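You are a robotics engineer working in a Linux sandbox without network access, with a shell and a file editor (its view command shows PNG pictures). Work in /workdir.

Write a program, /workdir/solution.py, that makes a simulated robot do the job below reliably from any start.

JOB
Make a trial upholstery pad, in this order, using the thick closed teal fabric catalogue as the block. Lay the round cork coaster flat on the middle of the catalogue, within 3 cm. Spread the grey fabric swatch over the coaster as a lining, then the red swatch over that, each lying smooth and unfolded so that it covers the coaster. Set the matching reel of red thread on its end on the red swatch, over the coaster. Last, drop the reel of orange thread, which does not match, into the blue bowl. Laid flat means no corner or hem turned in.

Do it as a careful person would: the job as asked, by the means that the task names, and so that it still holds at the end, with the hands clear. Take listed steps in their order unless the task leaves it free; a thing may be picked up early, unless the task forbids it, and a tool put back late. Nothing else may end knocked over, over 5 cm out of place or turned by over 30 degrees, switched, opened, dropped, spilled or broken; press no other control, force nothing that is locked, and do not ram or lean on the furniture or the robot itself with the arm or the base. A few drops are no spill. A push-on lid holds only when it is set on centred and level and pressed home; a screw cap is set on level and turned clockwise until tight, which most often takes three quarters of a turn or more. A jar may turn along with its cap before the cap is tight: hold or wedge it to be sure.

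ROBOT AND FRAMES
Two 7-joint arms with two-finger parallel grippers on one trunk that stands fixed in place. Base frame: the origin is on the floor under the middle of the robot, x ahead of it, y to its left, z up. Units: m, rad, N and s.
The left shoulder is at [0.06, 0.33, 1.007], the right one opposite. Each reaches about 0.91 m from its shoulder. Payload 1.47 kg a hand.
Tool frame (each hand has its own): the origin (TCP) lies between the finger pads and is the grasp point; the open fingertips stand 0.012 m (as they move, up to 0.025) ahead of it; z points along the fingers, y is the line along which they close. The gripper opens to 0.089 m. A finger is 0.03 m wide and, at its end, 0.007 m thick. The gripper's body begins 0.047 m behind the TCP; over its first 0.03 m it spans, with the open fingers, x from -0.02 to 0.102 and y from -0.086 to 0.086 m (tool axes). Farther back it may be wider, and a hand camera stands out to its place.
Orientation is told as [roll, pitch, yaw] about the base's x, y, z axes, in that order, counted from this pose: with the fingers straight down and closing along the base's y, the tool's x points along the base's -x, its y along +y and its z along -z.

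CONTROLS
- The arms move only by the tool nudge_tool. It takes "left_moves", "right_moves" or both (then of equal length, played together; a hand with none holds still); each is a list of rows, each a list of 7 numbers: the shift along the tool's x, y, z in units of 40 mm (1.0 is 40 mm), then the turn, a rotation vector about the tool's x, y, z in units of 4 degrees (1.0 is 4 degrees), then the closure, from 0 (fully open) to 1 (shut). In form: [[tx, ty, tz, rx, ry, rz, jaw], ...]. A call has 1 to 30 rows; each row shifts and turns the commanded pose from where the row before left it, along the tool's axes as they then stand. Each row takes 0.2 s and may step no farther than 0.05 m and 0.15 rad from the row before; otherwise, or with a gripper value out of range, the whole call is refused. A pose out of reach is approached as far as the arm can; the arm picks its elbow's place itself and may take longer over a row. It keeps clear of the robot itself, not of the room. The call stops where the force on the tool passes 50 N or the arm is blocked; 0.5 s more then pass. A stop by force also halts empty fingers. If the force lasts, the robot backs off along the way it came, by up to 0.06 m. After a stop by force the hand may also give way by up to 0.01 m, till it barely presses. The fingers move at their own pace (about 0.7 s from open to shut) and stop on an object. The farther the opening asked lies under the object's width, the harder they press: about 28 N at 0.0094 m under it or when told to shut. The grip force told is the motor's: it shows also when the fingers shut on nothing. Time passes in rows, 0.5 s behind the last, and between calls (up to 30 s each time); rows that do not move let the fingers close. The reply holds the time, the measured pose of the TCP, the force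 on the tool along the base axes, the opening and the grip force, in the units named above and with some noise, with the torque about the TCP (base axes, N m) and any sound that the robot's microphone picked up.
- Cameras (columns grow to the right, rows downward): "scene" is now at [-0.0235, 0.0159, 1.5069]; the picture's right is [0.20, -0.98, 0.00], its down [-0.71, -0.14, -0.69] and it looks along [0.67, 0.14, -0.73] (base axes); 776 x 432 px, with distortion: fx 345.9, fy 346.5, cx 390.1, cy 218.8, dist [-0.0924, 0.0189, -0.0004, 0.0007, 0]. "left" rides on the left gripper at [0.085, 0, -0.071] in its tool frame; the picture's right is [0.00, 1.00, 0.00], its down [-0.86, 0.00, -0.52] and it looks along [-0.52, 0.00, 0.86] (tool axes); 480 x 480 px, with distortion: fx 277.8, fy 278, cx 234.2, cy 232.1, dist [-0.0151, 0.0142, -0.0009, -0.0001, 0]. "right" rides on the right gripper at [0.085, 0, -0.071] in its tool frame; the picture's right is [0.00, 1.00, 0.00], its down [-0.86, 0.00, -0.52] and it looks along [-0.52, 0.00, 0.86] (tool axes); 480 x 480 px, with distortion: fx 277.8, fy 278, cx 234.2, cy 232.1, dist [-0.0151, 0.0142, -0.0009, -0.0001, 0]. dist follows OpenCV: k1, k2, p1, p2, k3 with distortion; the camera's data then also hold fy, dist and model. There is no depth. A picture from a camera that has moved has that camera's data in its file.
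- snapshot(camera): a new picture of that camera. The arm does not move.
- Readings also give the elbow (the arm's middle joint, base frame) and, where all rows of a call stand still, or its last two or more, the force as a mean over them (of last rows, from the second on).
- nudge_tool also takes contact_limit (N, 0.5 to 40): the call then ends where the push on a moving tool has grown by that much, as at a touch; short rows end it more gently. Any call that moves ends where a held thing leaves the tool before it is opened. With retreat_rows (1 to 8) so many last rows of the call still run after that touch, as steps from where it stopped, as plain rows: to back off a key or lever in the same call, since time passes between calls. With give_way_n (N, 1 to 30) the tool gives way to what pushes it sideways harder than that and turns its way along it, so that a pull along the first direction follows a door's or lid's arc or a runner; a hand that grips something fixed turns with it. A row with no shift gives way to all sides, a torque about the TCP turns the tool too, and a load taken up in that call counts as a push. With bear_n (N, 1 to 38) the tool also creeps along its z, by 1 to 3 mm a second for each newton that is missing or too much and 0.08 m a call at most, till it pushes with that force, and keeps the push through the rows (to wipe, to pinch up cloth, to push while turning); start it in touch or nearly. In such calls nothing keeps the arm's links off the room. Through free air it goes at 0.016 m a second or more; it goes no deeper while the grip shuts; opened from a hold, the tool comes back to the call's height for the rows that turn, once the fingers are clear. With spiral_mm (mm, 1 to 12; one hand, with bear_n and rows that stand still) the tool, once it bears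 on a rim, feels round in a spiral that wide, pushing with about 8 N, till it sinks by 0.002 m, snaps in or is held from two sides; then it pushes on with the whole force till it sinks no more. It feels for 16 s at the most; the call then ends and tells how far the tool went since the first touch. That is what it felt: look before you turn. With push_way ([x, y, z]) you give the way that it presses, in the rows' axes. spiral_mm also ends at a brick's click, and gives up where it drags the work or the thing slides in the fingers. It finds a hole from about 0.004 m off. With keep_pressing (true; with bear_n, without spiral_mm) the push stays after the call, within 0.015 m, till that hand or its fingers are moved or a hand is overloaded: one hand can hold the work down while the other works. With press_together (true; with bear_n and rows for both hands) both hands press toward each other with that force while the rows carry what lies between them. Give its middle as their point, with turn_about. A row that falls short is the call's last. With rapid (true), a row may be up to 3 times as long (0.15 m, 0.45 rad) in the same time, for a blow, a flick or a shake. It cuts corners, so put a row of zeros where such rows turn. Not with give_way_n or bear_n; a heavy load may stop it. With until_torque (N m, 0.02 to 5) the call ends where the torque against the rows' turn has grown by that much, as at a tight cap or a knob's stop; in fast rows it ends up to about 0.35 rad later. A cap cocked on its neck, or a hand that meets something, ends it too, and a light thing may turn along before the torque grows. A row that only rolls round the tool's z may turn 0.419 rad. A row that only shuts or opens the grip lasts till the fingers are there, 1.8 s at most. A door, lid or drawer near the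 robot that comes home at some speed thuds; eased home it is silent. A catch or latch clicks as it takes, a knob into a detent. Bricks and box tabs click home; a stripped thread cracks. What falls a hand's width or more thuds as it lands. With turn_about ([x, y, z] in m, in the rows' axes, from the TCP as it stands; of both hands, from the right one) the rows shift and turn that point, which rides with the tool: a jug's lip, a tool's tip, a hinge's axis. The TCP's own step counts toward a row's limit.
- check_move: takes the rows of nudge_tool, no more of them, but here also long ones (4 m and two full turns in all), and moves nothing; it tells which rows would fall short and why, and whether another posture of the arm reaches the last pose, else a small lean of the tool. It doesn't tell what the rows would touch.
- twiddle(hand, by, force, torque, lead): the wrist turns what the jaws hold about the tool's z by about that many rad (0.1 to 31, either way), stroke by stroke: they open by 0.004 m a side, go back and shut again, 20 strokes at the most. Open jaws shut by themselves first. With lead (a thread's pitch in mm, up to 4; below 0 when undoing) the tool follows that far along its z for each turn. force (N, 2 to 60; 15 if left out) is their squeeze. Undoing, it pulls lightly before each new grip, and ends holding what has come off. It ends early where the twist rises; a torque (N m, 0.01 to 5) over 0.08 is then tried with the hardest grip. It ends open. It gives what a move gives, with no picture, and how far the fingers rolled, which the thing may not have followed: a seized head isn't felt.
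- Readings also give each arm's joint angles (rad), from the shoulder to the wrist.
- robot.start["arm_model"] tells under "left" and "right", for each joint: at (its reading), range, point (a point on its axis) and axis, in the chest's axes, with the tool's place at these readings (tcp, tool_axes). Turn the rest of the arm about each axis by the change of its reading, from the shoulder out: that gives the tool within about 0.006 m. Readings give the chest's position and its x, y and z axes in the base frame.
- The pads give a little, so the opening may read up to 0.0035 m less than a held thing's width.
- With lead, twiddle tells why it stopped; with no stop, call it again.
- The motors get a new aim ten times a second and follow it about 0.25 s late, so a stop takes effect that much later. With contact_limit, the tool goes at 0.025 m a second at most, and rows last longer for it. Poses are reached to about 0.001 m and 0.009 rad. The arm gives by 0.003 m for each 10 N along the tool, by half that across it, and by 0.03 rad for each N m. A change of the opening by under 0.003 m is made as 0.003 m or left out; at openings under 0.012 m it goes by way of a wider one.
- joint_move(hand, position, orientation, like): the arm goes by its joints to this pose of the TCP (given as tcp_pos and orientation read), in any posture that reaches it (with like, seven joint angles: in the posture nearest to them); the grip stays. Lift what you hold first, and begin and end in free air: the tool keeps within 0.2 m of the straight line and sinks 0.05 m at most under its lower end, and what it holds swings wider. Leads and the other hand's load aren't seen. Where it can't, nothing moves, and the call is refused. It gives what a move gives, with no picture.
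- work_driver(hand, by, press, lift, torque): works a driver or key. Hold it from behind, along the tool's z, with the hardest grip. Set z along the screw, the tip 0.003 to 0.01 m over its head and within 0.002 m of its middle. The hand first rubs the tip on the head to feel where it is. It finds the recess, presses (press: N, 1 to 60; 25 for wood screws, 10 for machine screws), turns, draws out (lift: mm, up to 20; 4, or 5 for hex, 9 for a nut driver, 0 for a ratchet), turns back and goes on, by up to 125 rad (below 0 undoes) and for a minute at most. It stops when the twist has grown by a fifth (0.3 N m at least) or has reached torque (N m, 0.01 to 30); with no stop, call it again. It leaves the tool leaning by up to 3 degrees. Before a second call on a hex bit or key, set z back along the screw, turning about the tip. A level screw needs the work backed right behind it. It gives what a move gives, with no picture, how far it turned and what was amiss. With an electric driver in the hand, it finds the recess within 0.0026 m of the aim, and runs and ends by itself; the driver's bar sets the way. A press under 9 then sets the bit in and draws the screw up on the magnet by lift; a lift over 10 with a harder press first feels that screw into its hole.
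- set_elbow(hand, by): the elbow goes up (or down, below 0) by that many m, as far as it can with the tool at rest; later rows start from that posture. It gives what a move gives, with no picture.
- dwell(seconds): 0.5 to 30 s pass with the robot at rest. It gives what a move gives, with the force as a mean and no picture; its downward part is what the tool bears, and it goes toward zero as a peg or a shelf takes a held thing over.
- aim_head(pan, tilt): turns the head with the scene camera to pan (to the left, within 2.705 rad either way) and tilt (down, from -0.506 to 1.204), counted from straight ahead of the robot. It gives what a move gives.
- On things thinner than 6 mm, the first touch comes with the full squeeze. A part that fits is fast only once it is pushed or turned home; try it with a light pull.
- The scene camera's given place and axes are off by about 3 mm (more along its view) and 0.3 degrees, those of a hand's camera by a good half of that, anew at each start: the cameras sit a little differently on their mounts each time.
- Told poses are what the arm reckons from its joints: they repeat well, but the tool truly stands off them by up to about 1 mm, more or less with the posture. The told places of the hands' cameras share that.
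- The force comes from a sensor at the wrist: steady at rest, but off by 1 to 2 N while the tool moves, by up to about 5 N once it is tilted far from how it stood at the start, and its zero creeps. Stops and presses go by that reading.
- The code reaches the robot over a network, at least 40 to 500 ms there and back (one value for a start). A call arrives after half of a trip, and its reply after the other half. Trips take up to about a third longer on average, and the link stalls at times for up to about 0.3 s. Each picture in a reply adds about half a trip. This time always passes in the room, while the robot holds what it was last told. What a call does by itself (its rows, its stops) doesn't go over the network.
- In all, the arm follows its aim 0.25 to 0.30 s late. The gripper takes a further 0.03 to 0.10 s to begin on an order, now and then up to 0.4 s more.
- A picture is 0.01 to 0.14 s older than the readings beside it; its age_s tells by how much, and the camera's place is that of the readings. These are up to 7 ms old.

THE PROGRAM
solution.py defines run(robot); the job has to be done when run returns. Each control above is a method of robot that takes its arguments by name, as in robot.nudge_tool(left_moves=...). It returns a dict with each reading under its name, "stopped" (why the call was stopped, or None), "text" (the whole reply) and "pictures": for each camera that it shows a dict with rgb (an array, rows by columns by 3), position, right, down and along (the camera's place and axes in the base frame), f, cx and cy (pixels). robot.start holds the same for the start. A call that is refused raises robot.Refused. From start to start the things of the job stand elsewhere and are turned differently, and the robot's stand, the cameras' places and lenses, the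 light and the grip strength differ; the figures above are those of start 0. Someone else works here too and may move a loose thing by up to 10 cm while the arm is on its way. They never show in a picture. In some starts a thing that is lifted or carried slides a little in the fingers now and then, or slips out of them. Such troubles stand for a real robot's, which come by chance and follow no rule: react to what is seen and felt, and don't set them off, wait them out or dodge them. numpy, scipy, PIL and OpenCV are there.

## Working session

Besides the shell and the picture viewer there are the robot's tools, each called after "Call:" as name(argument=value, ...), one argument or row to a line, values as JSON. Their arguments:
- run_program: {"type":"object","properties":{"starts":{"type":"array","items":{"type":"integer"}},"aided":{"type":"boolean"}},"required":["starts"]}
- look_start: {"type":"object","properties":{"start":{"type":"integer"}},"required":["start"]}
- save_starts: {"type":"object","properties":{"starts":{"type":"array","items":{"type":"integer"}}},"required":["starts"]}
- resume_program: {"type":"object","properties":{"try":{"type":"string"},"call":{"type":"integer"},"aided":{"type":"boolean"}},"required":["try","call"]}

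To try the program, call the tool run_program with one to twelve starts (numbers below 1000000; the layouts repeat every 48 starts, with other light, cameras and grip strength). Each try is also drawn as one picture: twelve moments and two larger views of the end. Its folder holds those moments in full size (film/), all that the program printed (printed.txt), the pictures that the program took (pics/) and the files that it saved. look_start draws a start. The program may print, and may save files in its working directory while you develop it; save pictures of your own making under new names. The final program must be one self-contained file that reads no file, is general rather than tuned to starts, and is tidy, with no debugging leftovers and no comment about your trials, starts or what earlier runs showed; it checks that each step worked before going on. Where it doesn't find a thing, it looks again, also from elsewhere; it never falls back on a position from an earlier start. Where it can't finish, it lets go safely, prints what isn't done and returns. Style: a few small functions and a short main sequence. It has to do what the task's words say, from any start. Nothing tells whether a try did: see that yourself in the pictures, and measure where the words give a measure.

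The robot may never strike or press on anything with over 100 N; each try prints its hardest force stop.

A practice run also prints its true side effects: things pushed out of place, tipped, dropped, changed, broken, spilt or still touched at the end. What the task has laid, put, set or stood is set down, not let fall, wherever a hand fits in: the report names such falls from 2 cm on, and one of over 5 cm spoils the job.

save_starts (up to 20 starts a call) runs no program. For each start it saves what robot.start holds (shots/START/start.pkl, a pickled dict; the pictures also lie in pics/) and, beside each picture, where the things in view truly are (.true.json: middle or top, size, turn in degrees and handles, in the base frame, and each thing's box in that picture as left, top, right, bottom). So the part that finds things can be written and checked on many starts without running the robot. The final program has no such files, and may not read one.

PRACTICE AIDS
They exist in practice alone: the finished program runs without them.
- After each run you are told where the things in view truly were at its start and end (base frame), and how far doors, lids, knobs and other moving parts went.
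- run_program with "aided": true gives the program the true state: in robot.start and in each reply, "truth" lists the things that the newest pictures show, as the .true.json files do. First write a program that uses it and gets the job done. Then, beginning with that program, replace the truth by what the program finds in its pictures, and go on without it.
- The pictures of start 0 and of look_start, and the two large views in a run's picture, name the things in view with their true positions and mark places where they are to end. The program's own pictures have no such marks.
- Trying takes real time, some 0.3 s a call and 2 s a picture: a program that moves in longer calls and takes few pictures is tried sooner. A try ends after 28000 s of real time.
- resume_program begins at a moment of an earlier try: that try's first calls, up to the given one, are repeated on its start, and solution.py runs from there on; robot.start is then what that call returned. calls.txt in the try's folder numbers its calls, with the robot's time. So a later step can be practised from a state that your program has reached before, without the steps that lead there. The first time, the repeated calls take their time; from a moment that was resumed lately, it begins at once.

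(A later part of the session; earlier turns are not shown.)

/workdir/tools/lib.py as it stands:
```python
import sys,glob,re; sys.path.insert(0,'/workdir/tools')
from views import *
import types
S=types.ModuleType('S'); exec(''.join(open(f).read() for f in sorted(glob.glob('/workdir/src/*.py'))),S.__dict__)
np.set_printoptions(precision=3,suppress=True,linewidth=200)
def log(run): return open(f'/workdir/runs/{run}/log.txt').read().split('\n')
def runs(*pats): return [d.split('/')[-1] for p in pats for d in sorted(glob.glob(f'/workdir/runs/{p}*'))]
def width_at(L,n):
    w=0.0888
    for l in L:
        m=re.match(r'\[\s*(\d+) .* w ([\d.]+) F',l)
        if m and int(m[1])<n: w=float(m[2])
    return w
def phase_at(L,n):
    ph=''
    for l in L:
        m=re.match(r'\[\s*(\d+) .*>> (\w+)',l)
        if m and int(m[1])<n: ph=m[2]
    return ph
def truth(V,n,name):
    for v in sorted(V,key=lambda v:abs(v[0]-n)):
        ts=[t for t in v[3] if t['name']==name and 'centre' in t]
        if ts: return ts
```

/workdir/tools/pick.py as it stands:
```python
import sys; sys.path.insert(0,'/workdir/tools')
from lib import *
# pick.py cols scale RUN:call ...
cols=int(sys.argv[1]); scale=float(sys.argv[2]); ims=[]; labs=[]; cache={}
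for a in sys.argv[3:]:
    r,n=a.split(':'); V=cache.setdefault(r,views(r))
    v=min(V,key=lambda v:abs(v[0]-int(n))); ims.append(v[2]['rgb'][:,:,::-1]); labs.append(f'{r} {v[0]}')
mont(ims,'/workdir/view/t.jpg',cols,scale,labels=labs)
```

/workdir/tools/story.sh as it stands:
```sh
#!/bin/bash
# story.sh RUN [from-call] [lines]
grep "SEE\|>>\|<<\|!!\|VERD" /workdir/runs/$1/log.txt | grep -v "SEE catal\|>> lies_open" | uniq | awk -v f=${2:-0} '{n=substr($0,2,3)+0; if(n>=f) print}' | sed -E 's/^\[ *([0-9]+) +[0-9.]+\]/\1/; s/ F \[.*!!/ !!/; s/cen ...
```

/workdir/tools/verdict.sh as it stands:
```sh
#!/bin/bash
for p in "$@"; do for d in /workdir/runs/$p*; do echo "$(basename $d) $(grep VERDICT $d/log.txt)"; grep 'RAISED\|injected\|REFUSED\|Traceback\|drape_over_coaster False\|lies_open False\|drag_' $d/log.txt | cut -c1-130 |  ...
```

Call:
run_program(
  starts=[122,123,124,125,126,127,128,129,130,131,132,133],
  aided=true,
)

```text
start 122: the program ran to its end; ended at 291 s after 167 calls; force stops 0; side effects: none; picture: runs/048_start122/film.png
truly, at the start (base frame, m): coaster middle [0.568, 0.347, 0.753], turned 118.0 degrees; fabric catalogue middle [0.538, 0.074, 0.764], turned 177.0 degrees; fabric swatch middle [0.796, 0.089, 0.751], its own corners [[0.729, 0.153, 0.751], [0.733, 0.024, 0.751], [0.862, 0.026, 0.751], [0.858, 0.155, 0.751]], 100% lying open; coaster top [0.568, 0.347, 0.756], turned 118.0 degrees; fabric swatch middle [0.796, -0.071, 0.751], its own corners [[0.734, -0.003, 0.752], [0.728, -0.132, 0.751], [0.857, -0.139, 0.751], [0.863, -0.01, 0.751]], 100% lying open; thread spool middle [0.641, -0.126, 0.771], turned 144.0 degrees; thread spool middle [0.584, -0.209, 0.771], turned -145.0 degrees; slop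 bowl middle [0.584, -0.496, 0.793], turned -134.0 degrees; fabric catalogue cover middle [0.538, 0.071, 0.776], turned to -0.0 degrees (shut 0.0, open 178.0)
truly, at the end (base frame, m): fabric catalogue middle [0.538, 0.074, 0.764], turned 177.0 degrees; fabric swatch middle [0.548, 0.069, 0.783], its own corners [[0.48, 0.128, 0.779], [0.492, -0.001, 0.779], [0.62, 0.012, 0.779], [0.6, 0.14, 0.779]], 100% lying open; coaster top [0.543, 0.069, 0.784], turned 139.0 degrees; fabric swatch middle [0.548, 0.066, 0.785], its own corners [[0.475, 0.122, 0.78], [0.495, -0.006, 0.78], [0.618, 0.01, 0.781], [0.602, 0.138, 0.781]], 100% lying open; thread spool middle [0.545, 0.07, 0.808], turned 179.0 degrees; thread spool middle [0.585, -0.498, 0.777], turned -169.0 degrees; slop bowl middle [0.584, -0.496, 0.793], turned -134.0 degrees
truly, parts that move: fabric catalogue cover turns from 0 (shut) to 178 (open) degrees: -0 at the start, -0 to -0 on the way, -0 at the end; sewing drawer slides from 0 (shut) to 320 (open) mm: 0 at the start, 0 to 0 on the way, 0 at the end; sticky lint roll turns from 0 (shut) to 360 (open) degrees: -0 at the start, -0 to -0 on the way, -0 at the end; dial turns from 0 (shut) to 355 (open) degrees: 0 at the start, 0 to 0 on the way, 0 at the end; linen drawer slides from 0 (shut) to 320 (open) mm: 0 at the start, 0 to 0 on the way, 0 at the end

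start 123: the program ran to its end; ended at 268 s after 158 calls; force stops 0; side effects: none; picture: runs/048_start123/film.png
truly, at the start (base frame, m): coaster middle [0.631, 0.316, 0.753], turned -122.0 degrees; fabric catalogue middle [0.546, 0.03, 0.764], turned 31.0 degrees; fabric swatch middle [0.796, 0.089, 0.751], its own corners [[0.729, 0.153, 0.751], [0.733, 0.024, 0.751], [0.862, 0.026, 0.751], [0.858, 0.155, 0.751]], 100% lying open; coaster top [0.631, 0.316, 0.756], turned -122.0 degrees; fabric swatch middle [0.796, -0.071, 0.751], its own corners [[0.734, -0.002, 0.752], [0.728, -0.132, 0.751], [0.857, -0.139, 0.751], [0.863, -0.009, 0.751]], 100% lying open; thread spool middle [0.475, -0.248, 0.771], turned -154.0 degrees; thread spool middle [0.62, -0.33, 0.771], turned -24.0 degrees; slop bowl middle [0.567, -0.474, 0.793], turned 125.0 degrees; fabric catalogue cover middle [0.544, 0.033, 0.776], turned to -0.0 degrees (shut 0.0, open 178.0)
truly, at the end (base frame, m): fabric catalogue middle [0.546, 0.03, 0.764], turned 31.0 degrees; fabric swatch middle [0.552, 0.033, 0.783], its own corners [[0.566, 0.123, 0.779], [0.462, 0.046, 0.779], [0.54, -0.057, 0.779], [0.641, 0.024, 0.779]], 100% lying open; coaster top [0.55, 0.032, 0.784], turned -99.0 degrees; fabric swatch middle [0.552, 0.03, 0.785], its own corners [[0.462, 0.051, 0.781], [0.533, -0.057, 0.78], [0.638, 0.006, 0.779], [0.573, 0.117, 0.78]], 100% lying open; thread spool middle [0.546, 0.036, 0.808], turned -128.0 degrees; thread spool middle [0.567, -0.472, 0.777], turned -6.0 degrees; slop bowl middle [0.567, -0.474, 0.793], turned 125.0 degrees
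truly, parts that move: fabric catalogue cover turns from 0 (shut) to 178 (open) degrees: -0 at the start, -0 to -0 on the way, -0 at the end; sewing drawer slides from 0 (shut) to 320 (open) mm: 0 at the start, 0 to 0 on the way, 0 at the end; sticky lint roll turns from 0 (shut) to 360 (open) degrees: -0 at the start, -0 to -0 on the way, -0 at the end; dial turns from 0 (shut) to 355 (open) degrees: 0 at the start, 0 to 0 on the way, 0 at the end; linen drawer slides from 0 (shut) to 320 (open) mm: 0 at the start, 0 to 0 on the way, 0 at the end

start 124: the program ran to its end; ended at 324 s after 175 calls; force stops 0; side effects: none; picture: runs/048_start124/film.png
truly, at the start (base frame, m): coaster middle [0.661, 0.385, 0.753], turned 10.0 degrees; fabric catalogue middle [0.574, 0.146, 0.764], turned -126.0 degrees; fabric swatch middle [0.796, 0.039, 0.751], its own corners [[0.729, 0.103, 0.751], [0.733, -0.026, 0.751], [0.862, -0.024, 0.751], [0.858, 0.105, 0.751]], 100% lying open; coaster top [0.661, 0.385, 0.756], turned 10.0 degrees; fabric swatch middle [0.796, -0.121, 0.751], its own corners [[0.734, -0.053, 0.752], [0.728, -0.182, 0.751], [0.857, -0.189, 0.751], [0.863, -0.06, 0.751]], 100% lying open; thread spool middle [0.463, -0.383, 0.771], turned -70.0 degrees; thread spool middle [0.496, -0.227, 0.771], turned 119.0 degrees; slop bowl middle [0.622, -0.251, 0.793], turned 35.0 degrees; fabric catalogue cover middle [0.577, 0.144, 0.776], turned to -0.0 degrees (shut 0.0, open 178.0)
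truly, at the end (base frame, m): fabric catalogue middle [0.574, 0.146, 0.764], turned -126.0 degrees; fabric swatch middle [0.579, 0.144, 0.783], its own corners [[0.552, 0.23, 0.779], [0.493, 0.115, 0.779], [0.609, 0.058, 0.779], [0.661, 0.177, 0.779]], 100% lying open; coaster top [0.578, 0.145, 0.784], turned 26.0 degrees; fabric swatch middle [0.568, 0.14, 0.786], its own corners [[0.478, 0.132, 0.779], [0.58, 0.053, 0.779], [0.658, 0.153, 0.779], [0.553, 0.226, 0.781]], 100% lying open; thread spool middle [0.577, 0.143, 0.808], turned -20.0 degrees; thread spool middle [0.624, -0.252, 0.777], turned 112.0 degrees; slop bowl middle [0.622, -0.251, 0.793], turned 35.0 degrees
truly, parts that move: fabric catalogue cover turns from 0 (shut) to 178 (open) degrees: -0 at the start, -0 to -0 on the way, -0 at the end; sewing drawer slides from 0 (shut) to 320 (open) mm: 0 at the start, 0 to 0 on the way, 0 at the end; sticky lint roll turns from 0 (shut) to 360 (open) degrees: -0 at the start, -0 to -0 on the way, -0 at the end; dial turns from 0 (shut) to 355 (open) degrees: 0 at the start, 0 to 0 on the way, 0 at the end

start 125: the program ran to its end; ended at 287 s after 168 calls; force stops 0; side effects: none; picture: runs/048_start125/film.png
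truly, at the start (base frame, m): coaster middle [0.634, 0.163, 0.753], turned 176.0 degrees; fabric catalogue middle [0.554, -0.077, 0.764], turned -165.0 degrees; fabric swatch middle [0.796, 0.039, 0.751], its own corners [[0.729, 0.103, 0.751], [0.733, -0.026, 0.751], [0.862, -0.024, 0.751], [0.858, 0.105, 0.751]], 100% lying open; coaster top [0.634, 0.163, 0.756], turned 176.0 degrees; fabric swatch middle [0.796, -0.121, 0.751], its own corners [[0.734, -0.053, 0.752], [0.728, -0.182, 0.751], [0.857, -0.189, 0.751], [0.863, -0.06, 0.751]], 100% lying open; thread spool middle [0.564, -0.24, 0.771], turned 28.0 degrees; thread spool middle [0.65, -0.301, 0.771], turned 136.0 degrees; slop bowl middle [0.514, -0.62, 0.793], turned -13.0 degrees; fabric catalogue cover middle [0.555, -0.08, 0.776], turned to -0.0 degrees (shut 0.0, open 178.0)
truly, at the end (base frame, m): fabric catalogue middle [0.554, -0.077, 0.764], turned -165.0 degrees; fabric swatch middle [0.561, -0.086, 0.783], its own corners [[0.618, -0.015, 0.779], [0.49, -0.03, 0.779], [0.506, -0.158, 0.779], [0.634, -0.138, 0.779]], 100% lying open; coaster top [0.556, -0.082, 0.784], turned -172.0 degrees; fabric swatch middle [0.557, -0.08, 0.785], its own corners [[0.472, -0.046, 0.779], [0.524, -0.164, 0.78], [0.64, -0.115, 0.779], [0.591, 0.003, 0.779]], 100% lying open; thread spool middle [0.555, -0.078, 0.808], turned 45.0 degrees; thread spool middle [0.514, -0.618, 0.777], turned 104.0 degrees; slop bowl middle [0.514, -0.62, 0.793], turned -13.0 degrees
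truly, parts that move: fabric catalogue cover turns from 0 (shut) to 178 (open) degrees: -0 at the start, -0 to -0 on the way, -0 at the end; sewing drawer slides from 0 (shut) to 320 (open) mm: 0 at the start, 0 to 0 on the way, 0 at the end; sticky lint roll turns from 0 (shut) to 360 (open) degrees: -0 at the start, -0 to -0 on the way, -0 at the end; dial turns from 0 (shut) to 355 (open) degrees: 0 at the start, 0 to 0 on the way, 0 at the end; linen drawer slides from 0 (shut) to 320 (open) mm: 0 at the start, 0 to 0 on the way, 0 at the end; iron heat dial turns from 0 (shut) to 270 (open) degrees: 0 at the start, 0 to 0 on the way, 0 at the end

start 126: the program ran to its end; ended at 569 s after 332 calls; force stops 0; side effects: none; picture: runs/048_start126/film.png
truly, at the start (base frame, m): coaster middle [0.462, 0.446, 0.753], turned -168.0 degrees; fabric catalogue middle [0.578, 0.021, 0.764], turned -91.0 degrees; fabric swatch middle [0.746, 0.139, 0.751], its own corners [[0.679, 0.203, 0.751], [0.683, 0.074, 0.751], [0.812, 0.076, 0.751], [0.808, 0.205, 0.751]], 100% lying open; coaster top [0.462, 0.446, 0.756], turned -168.0 degrees; fabric swatch middle [0.746, -0.021, 0.751], its own corners [[0.684, 0.048, 0.752], [0.678, -0.082, 0.751], [0.807, -0.089, 0.751], [0.813, 0.041, 0.751]], 100% lying open; thread spool middle [0.558, -0.228, 0.771], turned -66.0 degrees; thread spool middle [0.407, -0.056, 0.771], turned 120.0 degrees; slop bowl middle [0.569, -0.442, 0.793], turned 79.0 degrees; fabric catalogue cover middle [0.581, 0.021, 0.776], turned to -0.0 degrees (shut 0.0, open 178.0)
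truly, at the end (base frame, m): fabric catalogue middle [0.577, 0.021, 0.764], turned -91.0 degrees; fabric swatch middle [0.582, 0.031, 0.783], its own corners [[0.523, 0.101, 0.779], [0.512, -0.027, 0.779], [0.64, -0.039, 0.779], [0.648, 0.09, 0.779]], 100% lying open; coaster top [0.579, 0.024, 0.784], turned -148.0 degrees; fabric swatch middle [0.579, 0.028, 0.785], its own corners [[0.511, 0.088, 0.779], [0.521, -0.04, 0.779], [0.649, -0.03, 0.78], [0.635, 0.098, 0.78]], 100% lying open; thread spool middle [0.579, 0.025, 0.808], turned -44.0 degrees; thread spool middle [0.56, -0.113, 0.764], turned 127.0 degrees; slop bowl middle [0.569, -0.442, 0.793], turned 79.0 degrees
truly, parts that move: fabric catalogue cover turns from 0 (shut) to 178 (open) degrees: -0 at the start, -0 to -0 on the way, -0 at the end; sticky lint roll turns from 0 (shut) to 360 (open) degrees: -0 at the start, -0 to -0 on the way, -0 at the end; sewing drawer slides from 0 (shut) to 320 (open) mm: 0 at the start, 0 to 0 on the way, 0 at the end; dial turns from 0 (shut) to 355 (open) degrees: 0 at the start, 0 to 0 on the way, 0 at the end
Stopped: the orange reel does not come to its place. Not done: drop the orange reel into the bowl.

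start 127: the program ran to its end; ended at 316 s after 168 calls; force stops 0; side effects: none; picture: runs/048_start127/film.png
truly, at the start (base frame, m): coaster middle [0.611, 0.249, 0.753], turned -14.0 degrees; fabric catalogue middle [0.58, 0.041, 0.764], turned -74.0 degrees; fabric swatch middle [0.796, 0.089, 0.751], its own corners [[0.729, 0.153, 0.751], [0.733, 0.024, 0.751], [0.862, 0.026, 0.751], [0.858, 0.155, 0.751]], 100% lying open; coaster top [0.611, 0.249, 0.756], turned -14.0 degrees; fabric swatch middle [0.796, -0.071, 0.751], its own corners [[0.734, -0.003, 0.752], [0.728, -0.132, 0.751], [0.857, -0.139, 0.751], [0.863, -0.01, 0.751]], 100% lying open; thread spool middle [0.483, -0.275, 0.771], turned -178.0 degrees; thread spool middle [0.591, -0.292, 0.771], turned -53.0 degrees; slop bowl middle [0.527, -0.473, 0.793], turned 140.0 degrees; fabric catalogue cover middle [0.583, 0.042, 0.776], turned to -0.0 degrees (shut 0.0, open 178.0)
truly, at the end (base frame, m): fabric catalogue middle [0.58, 0.041, 0.764], turned -74.0 degrees; fabric swatch middle [0.572, 0.032, 0.783], its own corners [[0.573, 0.122, 0.779], [0.482, 0.031, 0.779], [0.575, -0.059, 0.779], [0.66, 0.038, 0.779]], 100% lying open; coaster top [0.58, 0.038, 0.784], turned 18.0 degrees; fabric swatch middle [0.576, 0.035, 0.785], its own corners [[0.489, 0.066, 0.779], [0.547, -0.049, 0.78], [0.66, 0.004, 0.779], [0.607, 0.12, 0.785]], 100% lying open; thread spool middle [0.575, 0.04, 0.808], turned -151.0 degrees; thread spool middle [0.528, -0.471, 0.777], turned -75.0 degrees; slop bowl middle [0.527, -0.473, 0.793], turned 140.0 degrees
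truly, parts that move: fabric catalogue cover turns from 0 (shut) to 178 (open) degrees: -0 at the start, -0 to -0 on the way, -0 at the end; sewing drawer slides from 0 (shut) to 320 (open) mm: 0 at the start, 0 to 0 on the way, 0 at the end; sticky lint roll turns from 0 (shut) to 360 (open) degrees: -0 at the start, -0 to -0 on the way, -0 at the end; dial turns from 0 (shut) to 355 (open) degrees: 0 at the start, 0 to 0 on the way, 0 at the end; linen drawer slides from 0 (shut) to 320 (open) mm: 0 at the start, 0 to 0 on the way, 0 at the end

start 128: the program ran to its end; ended at 893 s after 475 calls; force stops 0; side effects: none; picture: runs/048_start128/film.png
truly, at the start (base frame, m): coaster middle [0.612, 0.442, 0.753], turned -15.0 degrees; fabric catalogue middle [0.548, 0.061, 0.764], turned -78.0 degrees; fabric swatch middle [0.796, 0.089, 0.751], its own corners [[0.729, 0.153, 0.751], [0.733, 0.024, 0.751], [0.862, 0.026, 0.751], [0.858, 0.155, 0.751]], 100% lying open; coaster top [0.612, 0.442, 0.756], turned -15.0 degrees; fabric swatch middle [0.796, -0.071, 0.751], its own corners [[0.734, -0.003, 0.752], [0.728, -0.132, 0.751], [0.857, -0.139, 0.751], [0.863, -0.01, 0.751]], 100% lying open; thread spool middle [0.497, -0.121, 0.771], turned 20.0 degrees; thread spool middle [0.604, -0.219, 0.771], turned -20.0 degrees; slop bowl middle [0.593, -0.523, 0.793], turned 166.0 degrees; fabric catalogue cover middle [0.551, 0.061, 0.776], turned to -0.0 degrees (shut 0.0, open 178.0)
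truly, at the end (base frame, m): coaster middle [0.542, 0.065, 0.781], turned 6.0 degrees; fabric catalogue middle [0.548, 0.061, 0.764], turned -78.0 degrees; fabric swatch middle [0.788, 0.08, 0.756], its own corners [[0.726, 0.027, 0.752], [0.83, 0.068, 0.751], [0.856, 0.1, 0.751], [0.731, 0.098, 0.754]], 64% lying open; coaster top [0.542, 0.065, 0.784], turned 6.0 degrees; fabric swatch middle [0.796, -0.071, 0.751], its own corners [[0.734, -0.003, 0.752], [0.728, -0.132, 0.751], [0.857, -0.139, 0.751], [0.863, -0.01, 0.751]], 100% lying open; thread spool middle [0.497, -0.121, 0.771], turned 20.0 degrees; thread spool middle [0.604, -0.219, 0.771], turned -20.0 degrees; slop bowl middle [0.593, -0.523, 0.793], turned 166.0 degrees
truly, parts that move: fabric catalogue cover turns from 0 (shut) to 178 (open) degrees: -0 at the start, -0 to -0 on the way, -0 at the end; sewing drawer slides from 0 (shut) to 320 (open) mm: 0 at the start, 0 to 0 on the way, 0 at the end; sticky lint roll turns from 0 (shut) to 360 (open) degrees: -0 at the start, -0 to -0 on the way, -0 at the end; dial turns from 0 (shut) to 355 (open) degrees: 0 at the start, 0 to 0 on the way, 0 at the end
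Stopped: the grey swatch does not come to its place. Not done: spread the grey swatch; spread the red swatch; stand the red reel on the pad; drop the orange reel into the bowl.

start 129: the program ran to its end; ended at 348 s after 191 calls; force stops 0; side effects: none; picture: runs/048_start129/film.png
truly, at the start (base frame, m): coaster middle [0.63, 0.405, 0.753], turned -122.0 degrees; fabric catalogue middle [0.545, 0.043, 0.764], turned -152.0 degrees; fabric swatch middle [0.796, 0.089, 0.751], its own corners [[0.729, 0.153, 0.751], [0.733, 0.024, 0.751], [0.862, 0.026, 0.751], [0.858, 0.155, 0.751]], 100% lying open; coaster top [0.63, 0.405, 0.756], turned -122.0 degrees; fabric swatch middle [0.796, -0.071, 0.751], its own corners [[0.734, -0.003, 0.752], [0.728, -0.132, 0.751], [0.857, -0.139, 0.751], [0.863, -0.01, 0.751]], 100% lying open; thread spool middle [0.478, -0.122, 0.771], turned -57.0 degrees; thread spool middle [0.614, -0.15, 0.771], turned -77.0 degrees; slop bowl middle [0.553, -0.564, 0.793], turned -124.0 degrees; fabric catalogue cover middle [0.547, 0.04, 0.776], turned to -0.0 degrees (shut 0.0, open 178.0)
truly, at the end (base frame, m): fabric catalogue middle [0.545, 0.043, 0.764], turned -152.0 degrees; fabric swatch middle [0.552, 0.04, 0.783], its own corners [[0.572, 0.128, 0.779], [0.464, 0.057, 0.779], [0.535, -0.05, 0.779], [0.639, 0.026, 0.779]], 100% lying open; coaster top [0.544, 0.042, 0.784], turned -100.0 degrees; fabric swatch middle [0.548, 0.041, 0.786], its own corners [[0.457, 0.045, 0.78], [0.547, -0.047, 0.78], [0.638, 0.034, 0.78], [0.553, 0.131, 0.779]], 100% lying open; thread spool middle [0.544, 0.046, 0.808], turned -77.0 degrees; thread spool middle [0.556, -0.564, 0.777], turned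 -127.0 degrees; slop bowl middle [0.553, -0.564, 0.793], turned -124.0 degrees
truly, parts that move: fabric catalogue cover turns from 0 (shut) to 178 (open) degrees: -0 at the start, -0 to -0 on the way, -0 at the end; sewing drawer slides from 0 (shut) to 320 (open) mm: 0 at the start, 0 to 0 on the way, 0 at the end; sticky lint roll turns from 0 (shut) to 360 (open) degrees: -0 at the start, -0 to -0 on the way, -0 at the end; dial turns from 0 (shut) to 355 (open) degrees: 0 at the start, 0 to 0 on the way, 0 at the end; linen drawer slides from 0 (shut) to 320 (open) mm: 0 at the start, 0 to 0 on the way, 0 at the end; iron heat dial turns from 0 (shut) to 270 (open) degrees: 0 at the start, 0 to 0 on the way, 0 at the end

start 130: the program ran to its end; ended at 248 s after 143 calls; force stops 0; side effects: none; picture: runs/048_start130/film.png
truly, at the start (base frame, m): coaster middle [0.517, 0.38, 0.753], turned 85.0 degrees; fabric catalogue middle [0.587, -0.053, 0.764], turned -159.0 degrees; fabric swatch middle [0.796, 0.039, 0.751], its own corners [[0.729, 0.103, 0.751], [0.733, -0.026, 0.751], [0.862, -0.024, 0.751], [0.858, 0.105, 0.751]], 100% lying open; coaster top [0.517, 0.38, 0.756], turned 85.0 degrees; fabric swatch middle [0.796, -0.121, 0.751], its own corners [[0.734, -0.052, 0.752], [0.728, -0.182, 0.751], [0.857, -0.189, 0.751], [0.863, -0.059, 0.751]], 100% lying open; thread spool middle [0.689, -0.359, 0.771], turned -135.0 degrees; thread spool middle [0.561, -0.388, 0.771], turned 176.0 degrees; slop bowl middle [0.58, -0.581, 0.793], turned 174.0 degrees; fabric catalogue cover middle [0.589, -0.056, 0.776], turned to -0.0 degrees (shut 0.0, open 178.0)
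truly, at the end (base frame, m): fabric catalogue middle [0.587, -0.053, 0.764], turned -159.0 degrees; fabric swatch middle [0.589, -0.061, 0.783], its own corners [[0.622, 0.024, 0.779], [0.504, -0.029, 0.779], [0.558, -0.146, 0.779], [0.674, -0.088, 0.779]], 100% lying open; coaster top [0.586, -0.055, 0.784], turned 116.0 degrees; fabric swatch middle [0.587, -0.057, 0.785], its own corners [[0.502, -0.021, 0.781], [0.552, -0.14, 0.781], [0.668, -0.095, 0.78], [0.622, 0.025, 0.781]], 100% lying open; thread spool middle [0.588, -0.054, 0.808], turned -108.0 degrees; thread spool middle [0.578, -0.584, 0.777], turned 159.0 degrees; slop bowl middle [0.58, -0.581, 0.793], turned 174.0 degrees
truly, parts that move: fabric catalogue cover turns from 0 (shut) to 178 (open) degrees: -0 at the start, -0 to -0 on the way, -0 at the end; sewing drawer slides from 0 (shut) to 320 (open) mm: 0 at the start, 0 to 0 on the way, 0 at the end; sticky lint roll turns from 0 (shut) to 360 (open) degrees: -0 at the start, -0 to -0 on the way, -0 at the end; dial turns from 0 (shut) to 355 (open) degrees: 0 at the start, 0 to 0 on the way, 0 at the end; linen drawer slides from 0 (shut) to 320 (open) mm: 0 at the start, 0 to 0 on the way, 0 at the end; iron heat dial turns from 0 (shut) to 270 (open) degrees: 0 at the start, 0 to 0 on the way, 0 at the end

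start 131: the program ran to its end; ended at 368 s after 203 calls; force stops 0; side effects: none; picture: runs/048_start131/film.png
truly, at the start (base frame, m): coaster middle [0.652, 0.364, 0.753], turned -45.0 degrees; fabric catalogue middle [0.617, -0.039, 0.764], turned -88.0 degrees; fabric swatch middle [0.796, 0.089, 0.751], its own corners [[0.729, 0.153, 0.751], [0.733, 0.024, 0.751], [0.862, 0.026, 0.751], [0.858, 0.155, 0.751]], 100% lying open; coaster top [0.652, 0.364, 0.756], turned -45.0 degrees; fabric swatch middle [0.796, -0.071, 0.751], its own corners [[0.734, -0.003, 0.752], [0.728, -0.132, 0.751], [0.857, -0.139, 0.751], [0.863, -0.01, 0.751]], 100% lying open; thread spool middle [0.509, -0.239, 0.771], turned -77.0 degrees; thread spool middle [0.687, -0.186, 0.771], turned -9.0 degrees; slop bowl middle [0.574, -0.454, 0.793], turned -9.0 degrees; fabric catalogue cover middle [0.621, -0.039, 0.776], turned to -0.0 degrees (shut 0.0, open 178.0); spare sofa leg middle [0.8, -0.26, 0.879], turned -86.0 degrees
truly, at the end (base frame, m): fabric catalogue middle [0.617, -0.039, 0.764], turned -88.0 degrees; fabric swatch middle [0.614, -0.043, 0.783], its own corners [[0.541, 0.011, 0.779], [0.562, -0.117, 0.779], [0.689, -0.095, 0.779], [0.663, 0.031, 0.779]], 100% lying open; coaster top [0.615, -0.039, 0.784], turned -10.0 degrees; fabric swatch middle [0.617, -0.042, 0.786], its own corners [[0.543, 0.011, 0.781], [0.567, -0.116, 0.781], [0.688, -0.097, 0.781], [0.669, 0.031, 0.78]], 100% lying open; thread spool middle [0.615, -0.037, 0.808], turned -61.0 degrees; thread spool middle [0.574, -0.456, 0.777], turned -19.0 degrees; slop bowl middle [0.574, -0.454, 0.793], turned -9.0 degrees
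truly, parts that move: fabric catalogue cover turns from 0 (shut) to 178 (open) degrees: -0 at the start, -0 to -0 on the way, -0 at the end; sewing drawer slides from 0 (shut) to 320 (open) mm: 0 at the start, 0 to 0 on the way, 0 at the end; sticky lint roll turns from 0 (shut) to 360 (open) degrees: -0 at the start, -0 to -0 on the way, -0 at the end; dial turns from 0 (shut) to 355 (open) degrees: 0 at the start, 0 to 0 on the way, 0 at the end; linen drawer slides from 0 (shut) to 320 (open) mm: 0 at the start, 0 to 0 on the way, 0 at the end

start 132: the program ran to its end; ended at 273 s after 154 calls; force stops 0; side effects: none; picture: runs/048_start132/film.png
truly, at the start (base frame, m): coaster middle [0.457, 0.42, 0.753], turned 1.0 degrees; fabric catalogue middle [0.467, 0.145, 0.764], turned 102.0 degrees; fabric swatch middle [0.746, 0.139, 0.751], its own corners [[0.679, 0.203, 0.751], [0.683, 0.074, 0.751], [0.812, 0.076, 0.751], [0.808, 0.205, 0.751]], 100% lying open; coaster top [0.457, 0.42, 0.756], turned 1.0 degrees; fabric swatch middle [0.746, -0.021, 0.751], its own corners [[0.684, 0.048, 0.752], [0.678, -0.082, 0.751], [0.807, -0.089, 0.751], [0.813, 0.041, 0.751]], 100% lying open; thread spool middle [0.624, -0.071, 0.771], turned 162.0 degrees; thread spool middle [0.574, -0.127, 0.771], turned -162.0 degrees; slop bowl middle [0.513, -0.284, 0.793], turned -114.0 degrees; fabric catalogue cover middle [0.464, 0.145, 0.776], turned to -0.0 degrees (shut 0.0, open 178.0)
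truly, at the end (base frame, m): fabric catalogue middle [0.467, 0.145, 0.764], turned 102.0 degrees; fabric swatch middle [0.479, 0.152, 0.783], its own corners [[0.396, 0.192, 0.779], [0.44, 0.071, 0.779], [0.561, 0.114, 0.779], [0.514, 0.235, 0.779]], 100% lying open; coaster top [0.472, 0.144, 0.784], turned 26.0 degrees; fabric swatch middle [0.471, 0.151, 0.785], its own corners [[0.399, 0.206, 0.78], [0.417, 0.078, 0.779], [0.544, 0.096, 0.779], [0.523, 0.224, 0.78]], 100% lying open; thread spool middle [0.474, 0.145, 0.808], turned -158.0 degrees; thread spool middle [0.517, -0.282, 0.777], turned 176.0 degrees; slop bowl middle [0.513, -0.284, 0.793], turned -114.0 degrees
truly, parts that move: fabric catalogue cover turns from 0 (shut) to 178 (open) degrees: -0 at the start, -0 to -0 on the way, -0 at the end; sewing drawer slides from 0 (shut) to 320 (open) mm: 0 at the start, 0 to 0 on the way, 0 at the end; sticky lint roll turns from 0 (shut) to 360 (open) degrees: -0 at the start, -0 to -0 on the way, -0 at the end; dial turns from 0 (shut) to 355 (open) degrees: 0 at the start, 0 to 0 on the way, 0 at the end; linen drawer slides from 0 (shut) to 320 (open) mm: 0 at the start, 0 to 0 on the way, 0 at the end

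start 133: the program ran to its end; ended at 383 s after 203 calls; force stops 0; side effects: none; picture: runs/048_start133/film.png
truly, at the start (base frame, m): coaster middle [0.626, 0.381, 0.753], turned 128.0 degrees; fabric catalogue middle [0.562, 0.062, 0.764], turned 74.0 degrees; fabric swatch middle [0.796, 0.089, 0.751], its own corners [[0.729, 0.153, 0.751], [0.733, 0.024, 0.751], [0.862, 0.026, 0.751], [0.858, 0.155, 0.751]], 100% lying open; coaster top [0.626, 0.381, 0.756], turned 128.0 degrees; fabric swatch middle [0.796, -0.071, 0.751], its own corners [[0.734, -0.003, 0.752], [0.728, -0.132, 0.751], [0.857, -0.139, 0.751], [0.863, -0.01, 0.751]], 100% lying open; thread spool middle [0.702, -0.259, 0.771], turned 39.0 degrees; thread spool middle [0.453, -0.156, 0.771], turned 18.0 degrees; slop bowl middle [0.599, -0.47, 0.793], turned -110.0 degrees; fabric catalogue cover middle [0.559, 0.063, 0.776], turned to -0.0 degrees (shut 0.0, open 178.0)
truly, at the end (base frame, m): fabric catalogue middle [0.562, 0.062, 0.764], turned 74.0 degrees; fabric swatch middle [0.57, 0.051, 0.783], its own corners [[0.52, 0.126, 0.779], [0.496, -0.001, 0.779], [0.624, -0.022, 0.779], [0.64, 0.106, 0.779]], 100% lying open; coaster top [0.565, 0.057, 0.784], turned 148.0 degrees; fabric swatch middle [0.564, 0.061, 0.786], its own corners [[0.49, 0.006, 0.781], [0.618, -0.009, 0.781], [0.637, 0.111, 0.779], [0.51, 0.132, 0.779]], 100% lying open; thread spool middle [0.566, 0.058, 0.808], turned 69.0 degrees; thread spool middle [0.601, -0.469, 0.777], turned -26.0 degrees; slop bowl middle [0.599, -0.47, 0.793], turned -110.0 degrees
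truly, parts that move: fabric catalogue cover turns from 0 (shut) to 178 (open) degrees: -0 at the start, -0 to -0 on the way, -0 at the end; sewing drawer slides from 0 (shut) to 320 (open) mm: 0 at the start, 0 to 0 on the way, 0 at the end; sticky lint roll turns from 0 (shut) to 360 (open) degrees: -0 at the start, -0 to -0 on the way, -0 at the end; dial turns from 0 (shut) to 355 (open) degrees: 0 at the start, 0 to 0 on the way, 0 at the end; linen drawer slides from 0 (shut) to 320 (open) mm: 0 at the start, 0 to 0 on the way, 0 at the end
```

```bash
cd /workdir && tools/verdict.sh 044
```

```text
044* grep: /workdir/runs/044*/log.txt: No such file or directory
grep: /workdir/runs/044*/log.txt: No such file or directory
```

```bash
cd /workdir && tools/verdict.sh 048 | grep VERDICT; tools/story.sh 048_start126 150 42; echo; tools/story.sh 048_start128 40 60
```

```text
048_start122 [167  291.1] VERDICT GOOD coaster 7 | margin 7 open 1.0 top 0.789 | margin 9 open 1.0 top 0.79 | reel 2 tilt 0 | bowl 2 | setbacks 0 slips 0 drapes 3 pinches 2
048_start123 [158  268.4] VERDICT GOOD coaster 4 | margin 12 open 1.0 top 0.788 | margin 11 open 1.0 top 0.791 | reel 6 tilt 0 | bowl 2 | setbacks 0 slips 0 drapes 2 pinches 2
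048_start124 [175  324.3] VERDICT GOOD coaster 4 | margin 12 open 1.0 top 0.789 | margin 2 open 1.0 top 0.793 | reel 2 tilt 0 | bowl 2 | setbacks 1 slips 1 drapes 4 pinches 3
048_start125 [168  287.0] VERDICT GOOD coaster 5 | margin 9 open 1.0 top 0.789 | margin 12 open 1.0 top 0.791 | reel 4 tilt 0 | bowl 2 | setbacks 1 slips 0 drapes 4 pinches 2
048_start126 [332  568.9] VERDICT BAD coaster 4 | margin 7 open 1.0 top 0.787 | margin 9 open 1.0 top 0.791 | reel 1 tilt 0 | bowl 329 | setbacks 30 slips 1 drapes 4 pinches 2
048_start127 [168  315.2] VERDICT GOOD coaster 3 | margin 6 open 1.0 top 0.79 | margin 9 open 1.0 top 0.792 | reel 5 tilt 1 | bowl 2 | setbacks 0 slips 0 drapes 4 pinches 2
048_start128 [475  892.7] VERDICT BAD coaster 7 | reel 191 tilt 0 | bowl 304 | setbacks 1 slips 0 drapes 23 pinches 16
048_start129 [191  347.4] VERDICT GOOD coaster 1 | margin 6 open 1.0 top 0.789 | margin 10 open 1.0 top 0.792 | reel 4 tilt 0 | bowl 3 | setbacks 0 slips 0 drapes 5 pinches 3
048_start130 [143  248.1] VERDICT GOOD coaster 2 | margin 7 open 1.0 top 0.788 | margin 12 open 1.0 top 0.791 | reel 2 tilt 0 | bowl 4 | setbacks 0 slips 0 drapes 2 pinches 2
048_start131 [203  368.0] VERDICT GOOD coaster 2 | margin 11 open 1.0 top 0.789 | margin 11 open 1.0 top 0.793 | reel 2 tilt 1 | bowl 2 | setbacks 2 slips 0 drapes 6 pinches 3
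048_start132 [154  272.5] VERDICT GOOD coaster 5 | margin 5 open 1.0 top 0.788 | margin 8 open 1.0 top 0.791 | reel 2 tilt 0 | bowl 4 | setbacks 0 slips 0 drapes 2 pinches 2
048_start133 [203  382.5] VERDICT GOOD coaster 6 | margin 7 open 1.0 top 0.788 | margin 9 open 1.0 top 0.793 | reel 1 tilt 0 | bowl 2 | setbacks 0 slips 0 drapes 5 pinches 3
152 SEE red reel 0.80 ok [0.578 0.027 0.786] 0 err [-1.  2.] [0.579, 0.025, 0.808] tilt=0
152 >> persist orange reel
158 SEE bowl 0.95 ok [ 0.569 -0.443  0.75 ] 5 err [ 0. -1.] [0.569, -0.442, 0.793] tilt=0
158 >> take_reel 
160 SEE orange reel 0.82 ok [ 0.407 -0.056  0.75 ] 0 err [0. 0.] [0.407, -0.056, 0.771] tilt=0
160 >> grasp 
164 << grip lean 40 twist -1 w 0.0271 top [0. 0. 1.]
164 >> carry_reel 
165   nudge r [ 0.474 -0.217  0.889] w 0.0 !! stopped in row 19 (right hand): the held thing left the tool; the commanded pose is now t
165 << RAISED carry_reel Setback('stopped in row 19 (right hand): the held thing left the tool; the commanded pose is now the measured 
169 SEE bowl 0.95 ok [ 0.569 -0.443  0.75 ] 5 err [ 0. -1.] [0.569, -0.442, 0.793] tilt=0
169 >> take_reel 
171 SEE orange reel 0.00 NO [ 0.428 -0.263  0.75 ] 0 err [-132. -150.] [0.56, -0.113, 0.764] tilt=90
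171 SEE orange reel 0.03 NO [ 0.541 -0.13   0.75 ] 44 err [-19. -17.] [0.56, -0.113, 0.764] tilt=90
175 SEE orange reel 0.79 ok [ 0.567 -0.114  0.75 ] 5 err [ 7. -1.] [0.56, -0.113, 0.764] tilt=90
178 SEE bowl 0.95 ok [ 0.569 -0.443  0.75 ] 5 err [ 0. -1.] [0.569, -0.442, 0.793] tilt=0
178 >> take_reel 
180 SEE orange reel 0.70 ok [ 0.561 -0.094  0.75 ] 0 err [ 1. 19.] [0.56, -0.113, 0.764] tilt=90
180 >> grasp 
183 << RAISED grasp Setback('the reel was missed')
183 << RAISED take_reel Setback('the reel was missed')
189 SEE bowl 0.95 ok [ 0.569 -0.443  0.75 ] 5 err [ 0. -1.] [0.569, -0.442, 0.793] tilt=0
189 >> take_reel 
191 SEE orange reel 0.71 ok [ 0.557 -0.094  0.75 ] 0 err [-3. 19.] [0.56, -0.113, 0.764] tilt=90
191 >> grasp 
194 << RAISED grasp Setback('the reel was missed')
194 << RAISED take_reel Setback('the reel was missed')
200 SEE bowl 0.95 ok [ 0.569 -0.442  0.75 ] 5 err [ 0. -0.] [0.569, -0.442, 0.793] tilt=0
200 >> take_reel 
202 SEE orange reel 0.68 ok [ 0.557 -0.094  0.75 ] 0 err [-3. 19.] [0.56, -0.113, 0.764] tilt=90
202 >> grasp 
205 << RAISED grasp Setback('the reel was missed')
205 << RAISED take_reel Setback('the reel was missed')
211 SEE bowl 0.95 ok [ 0.57  -0.443  0.75 ] 5 err [ 1. -1.] [0.569, -0.442, 0.793] tilt=0
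211 >> take_reel 
213 SEE orange reel 0.71 ok [ 0.556 -0.093  0.75 ] 0 err [-4. 20.] [0.56, -0.113, 0.764] tilt=90
213 >> grasp 
216 << RAISED grasp Setback('the reel was missed')
216 << RAISED take_reel Setback('the reel was missed')
222 SEE bowl 0.95 ok [ 0.569 -0.443  0.75 ] 5 err [ 0. -1.] [0.569, -0.442, 0.793] tilt=0
222 >> take_reel 
224 SEE orange reel 0.72 ok [ 0.556 -0.093  0.75 ] 0 err [-4. 20.] [0.56, -0.113, 0.764] tilt=90

48 SEE coaster 0.94 ok [0.552 0.06  0.778] -5 err [ 1. -0.] [0.551, 0.06, 0.781] tilt=0
48 >> persist grey swatch
52 SEE grey swatch 0.95 ok [0.797 0.09  0.75 ] 1 err [1. 1.] [0.796, 0.089, 0.751] o1.0 t0.752
52 << lies_open True
52 >> reach_for_hem 
60 SEE grey swatch 0.56 ok [0.798 0.091 0.75 ] 0 err [-0.  2.] [0.798, 0.089, 0.751] o1.0 t0.752
60 >> pinch_up 
62 >> drape_over_coaster 
64 >> drape 
67 SEE grey swatch 0.54 ok [0.547 0.064 0.778] 279 err [-10.   5.] [0.557, 0.059, 0.79] o0.62 t0.81
67 << drape_over_coaster True
67 >> release_and_pat 
79 SEE grey swatch 0.86 ok [0.571 0.069 0.778] 30 err [2. 1.] [0.569, 0.068, 0.784] o1.0 t0.792
79 << lies_open True
79 >> reach_for_hem 
86 >> pinch_up 
88 >> put_back 
88 >> drape 
90 >> release_and_pat 
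96 >> persist coaster
100 SEE coaster 0.94 ok [0.552 0.06  0.778] -5 err [1. 1.] [0.551, 0.059, 0.781] tilt=0
104 SEE grey swatch 0.71 ok [0.787 0.075 0.75 ] -37 err [ 1. -5.] [0.786, 0.08, 0.755] o0.88 t0.767
104 << lies_open False
104 SEE grey swatch 0.66 ok [0.787 0.097 0.75 ] -58 err [ 1. 17.] [0.786, 0.08, 0.755] o0.88 t0.767
104 SEE grey swatch 0.93 ok [0.787 0.072 0.75 ] 56 err [ 1. -8.] [0.786, 0.08, 0.755] o0.88 t0.767
104 SEE grey swatch 0.87 ok [0.788 0.075 0.75 ] 142 err [ 2. -5.] [0.786, 0.08, 0.755] o0.88 t0.767
104 SEE grey swatch 0.87 ok [0.783 0.095 0.75 ] 259 err [-3. 15.] [0.786, 0.08, 0.755] o0.88 t0.767
104 >> reach_for_hem 
111 >> pinch_up 
113 >> drape_over_coaster 
115 >> drape 
118 SEE grey swatch 0.62 ok [0.53  0.076 0.778] 292 err [-10.   8.] [0.54, 0.068, 0.792] o0.75 t0.804
119 >> drape 
122 SEE grey swatch 0.62 ok [0.553 0.066 0.778] 288 err [-8. 10.] [0.561, 0.056, 0.791] o0.77 t0.804
122 << drape_over_coaster True
122 >> release_and_pat 
132 SEE grey swatch 0.70 ok [0.564 0.051 0.778] -3 err [ 2. -2.] [0.562, 0.053, 0.787] o0.87 t0.799
132 << lies_open False
132 >> reach_for_hem 
135 >> pinch_up 
137 >> put_back 
137 >> drape 
139 >> release_and_pat 
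145 >> persist coaster
149 SEE coaster 0.94 ok [0.549 0.061 0.778] -5 err [ 1. -0.] [0.548, 0.061, 0.781] tilt=0
153 SEE grey swatch 0.72 ok [0.792 0.093 0.75 ] -13 err [ 2. -6.] [0.79, 0.099, 0.755] o0.89 t0.765
153 << lies_open False
153 SEE grey swatch 0.68 ok [0.784 0.11  0.75 ] -28 err [-6. 11.] [0.79, 0.099, 0.755] o0.89 t0.765
153 SEE grey swatch 0.93 ok [0.793 0.091 0.75 ] 79 err [ 3. -8.] [0.79, 0.099, 0.755] o0.89 t0.765
153 SEE grey swatch 0.88 ok [0.793 0.092 0.75 ] 166 err [ 3. -7.] [0.79, 0.099, 0.755] o0.89 t0.765
153 SEE grey swatch 0.86 ok [0.783 0.111 0.75 ] 278 err [-7. 12.] [0.79, 0.099, 0.755] o0.89 t0.765
153 >> reach_for_hem 
158 >> pinch_up 
160 >> drape_over_coaster 
162 >> drape 
165 SEE grey swatch 0.61 ok [0.531 0.085 0.778] 293 err [-7. 12.] [0.538, 0.073, 0.792] o0.74 t0.81
166 >> drape 
169 SEE grey swatch 0.61 ok [0.545 0.068 0.778] 293 err [-9. 12.] [0.554, 0.056, 0.792] o0.72 t0.811
169 << drape_over_coaster True
169 >> release_and_pat 
```

```bash
cd /workdir && python3 tools/pick.py 4 0.8 048_start126:180 048_start126:191 048_start128:60 048_start128:64 048_start128:67 048_start128:79 048_start128:104 048_start128:132; grep -A22 "^\[ 52" runs/048_start128/log.txt | grep -v "SEE\|>>\|<<" | cut -c1-190 | head -20
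```

```text
[ 53   89.8]   nudge l [0.794 0.13  0.825] w 0.0268 F [ 0.4 -0.9 -1.5] q [ 0.5  0.9 -0.3  1.4  0.   0.3  0.4] el 1.15 {'T': array([ 0.12, -0.13,  0.06])} 
[ 54   93.8]   nudge l [0.794 0.129 0.781] w 0.0268 F [ 0.5 -0.7 -0.8] q [ 0.5  1.  -0.3  1.4  0.   0.2  0.4] el 1.13 {'contact_limit': 2.0, 'T': array([ 0.11, -0.13,  0.05])} 
[ 55   95.7]   nudge l [0.796 0.129 0.78 ] w 0.0273 F [-1.1 -0.4  7.5] q [ 0.5  1.  -0.3  1.4  0.   0.2  0.4] el 1.13 {'bear_n': 8.0, 'T': array([ 0.23, -0.07,  0.08])} 
[ 56   96.5]   nudge l [0.796 0.129 0.78 ] w 0.0273 F [-2.1 -0.7  8.6] q [ 0.5  1.  -0.3  1.4  0.   0.2  0.4] el 1.13 {'T': array([ 0.15, -0.09,  0.07])} 
[ 57   98.4]   nudge l [0.796 0.129 0.78 ] w 0.0268 F [-2.1 -0.5  8.6] q [ 0.5  1.  -0.3  1.4  0.   0.2  0.4] el 1.13 {'bear_n': 8.0, 'T': array([ 0.17, -0.09,  0.08])} 
[ 58   99.3]   nudge l [0.796 0.129 0.78 ] w 0.0268 F [-1.8 -0.8  8.9] q [ 0.5  1.  -0.3  1.4  0.   0.2  0.4] el 1.13 {'T': array([ 0.1 , -0.09,  0.06])} 
[ 59  101.1]   nudge l [0.796 0.129 0.78 ] w 0.0268 F [ 0.8 -1.   7. ] q [ 0.5  1.  -0.3  1.4  0.   0.2  0.4] el 1.13 {'bear_n': 8.0, 'T': array([ 0.11, -0.15,  0.08])} 
[ 61  108.9]   nudge l [0.796 0.129 0.78 ] w 0.0029 F [ 0.6 -0.1  7.8] q [ 0.5  1.  -0.3  1.4  0.   0.2  0.4] el 1.13 {'bear_n': 8.0, 'T': array([ 0.15, -0.12,  0.06])} 
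[ 62  111.2]   nudge l [0.793 0.08  0.917] w 0.0024 F [ 0.6 -0.9 -1.8] q [ 0.6  0.8 -0.3  1.3 -0.   0.5  0.5] el 1.18  
[ 63  114.5]   nudge l [ 0.564 -0.003  0.963] w 0.0024 F [ 0.8 -0.8 -2.1] q [ 1.4  0.3 -0.7  1.9 -0.5  0.6  1.2] el 1.28  
[ 65  115.8]   nudge l [ 0.564 -0.004  0.964] w 0.0024 F [ 0.8 -0.9 -2. ] q [ 1.4  0.3 -0.7  1.9 -0.5  0.6  1.2] el 1.28  
[ 66  120.7]   nudge l [0.542 0.096 0.82 ] w 0.0024 F [ 0.7 -0.9 -1.3] q [ 1.4  0.5 -0.9  2.3 -0.6  0.1  1.4] el 1.26  
[ 68  123.0]   nudge l [0.542 0.096 0.82 ] w 0.04 F [ 0.6 -0.6 -1.7] q [ 1.4  0.5 -0.9  2.3 -0.6  0.1  1.4] el 1.26  
[ 69  124.1]   nudge l [0.542 0.096 0.849] w 0.04 F [ 0.8 -1.  -2. ] q [ 1.4  0.4 -1.   2.3 -0.7  0.2  1.4] el 1.27  
```

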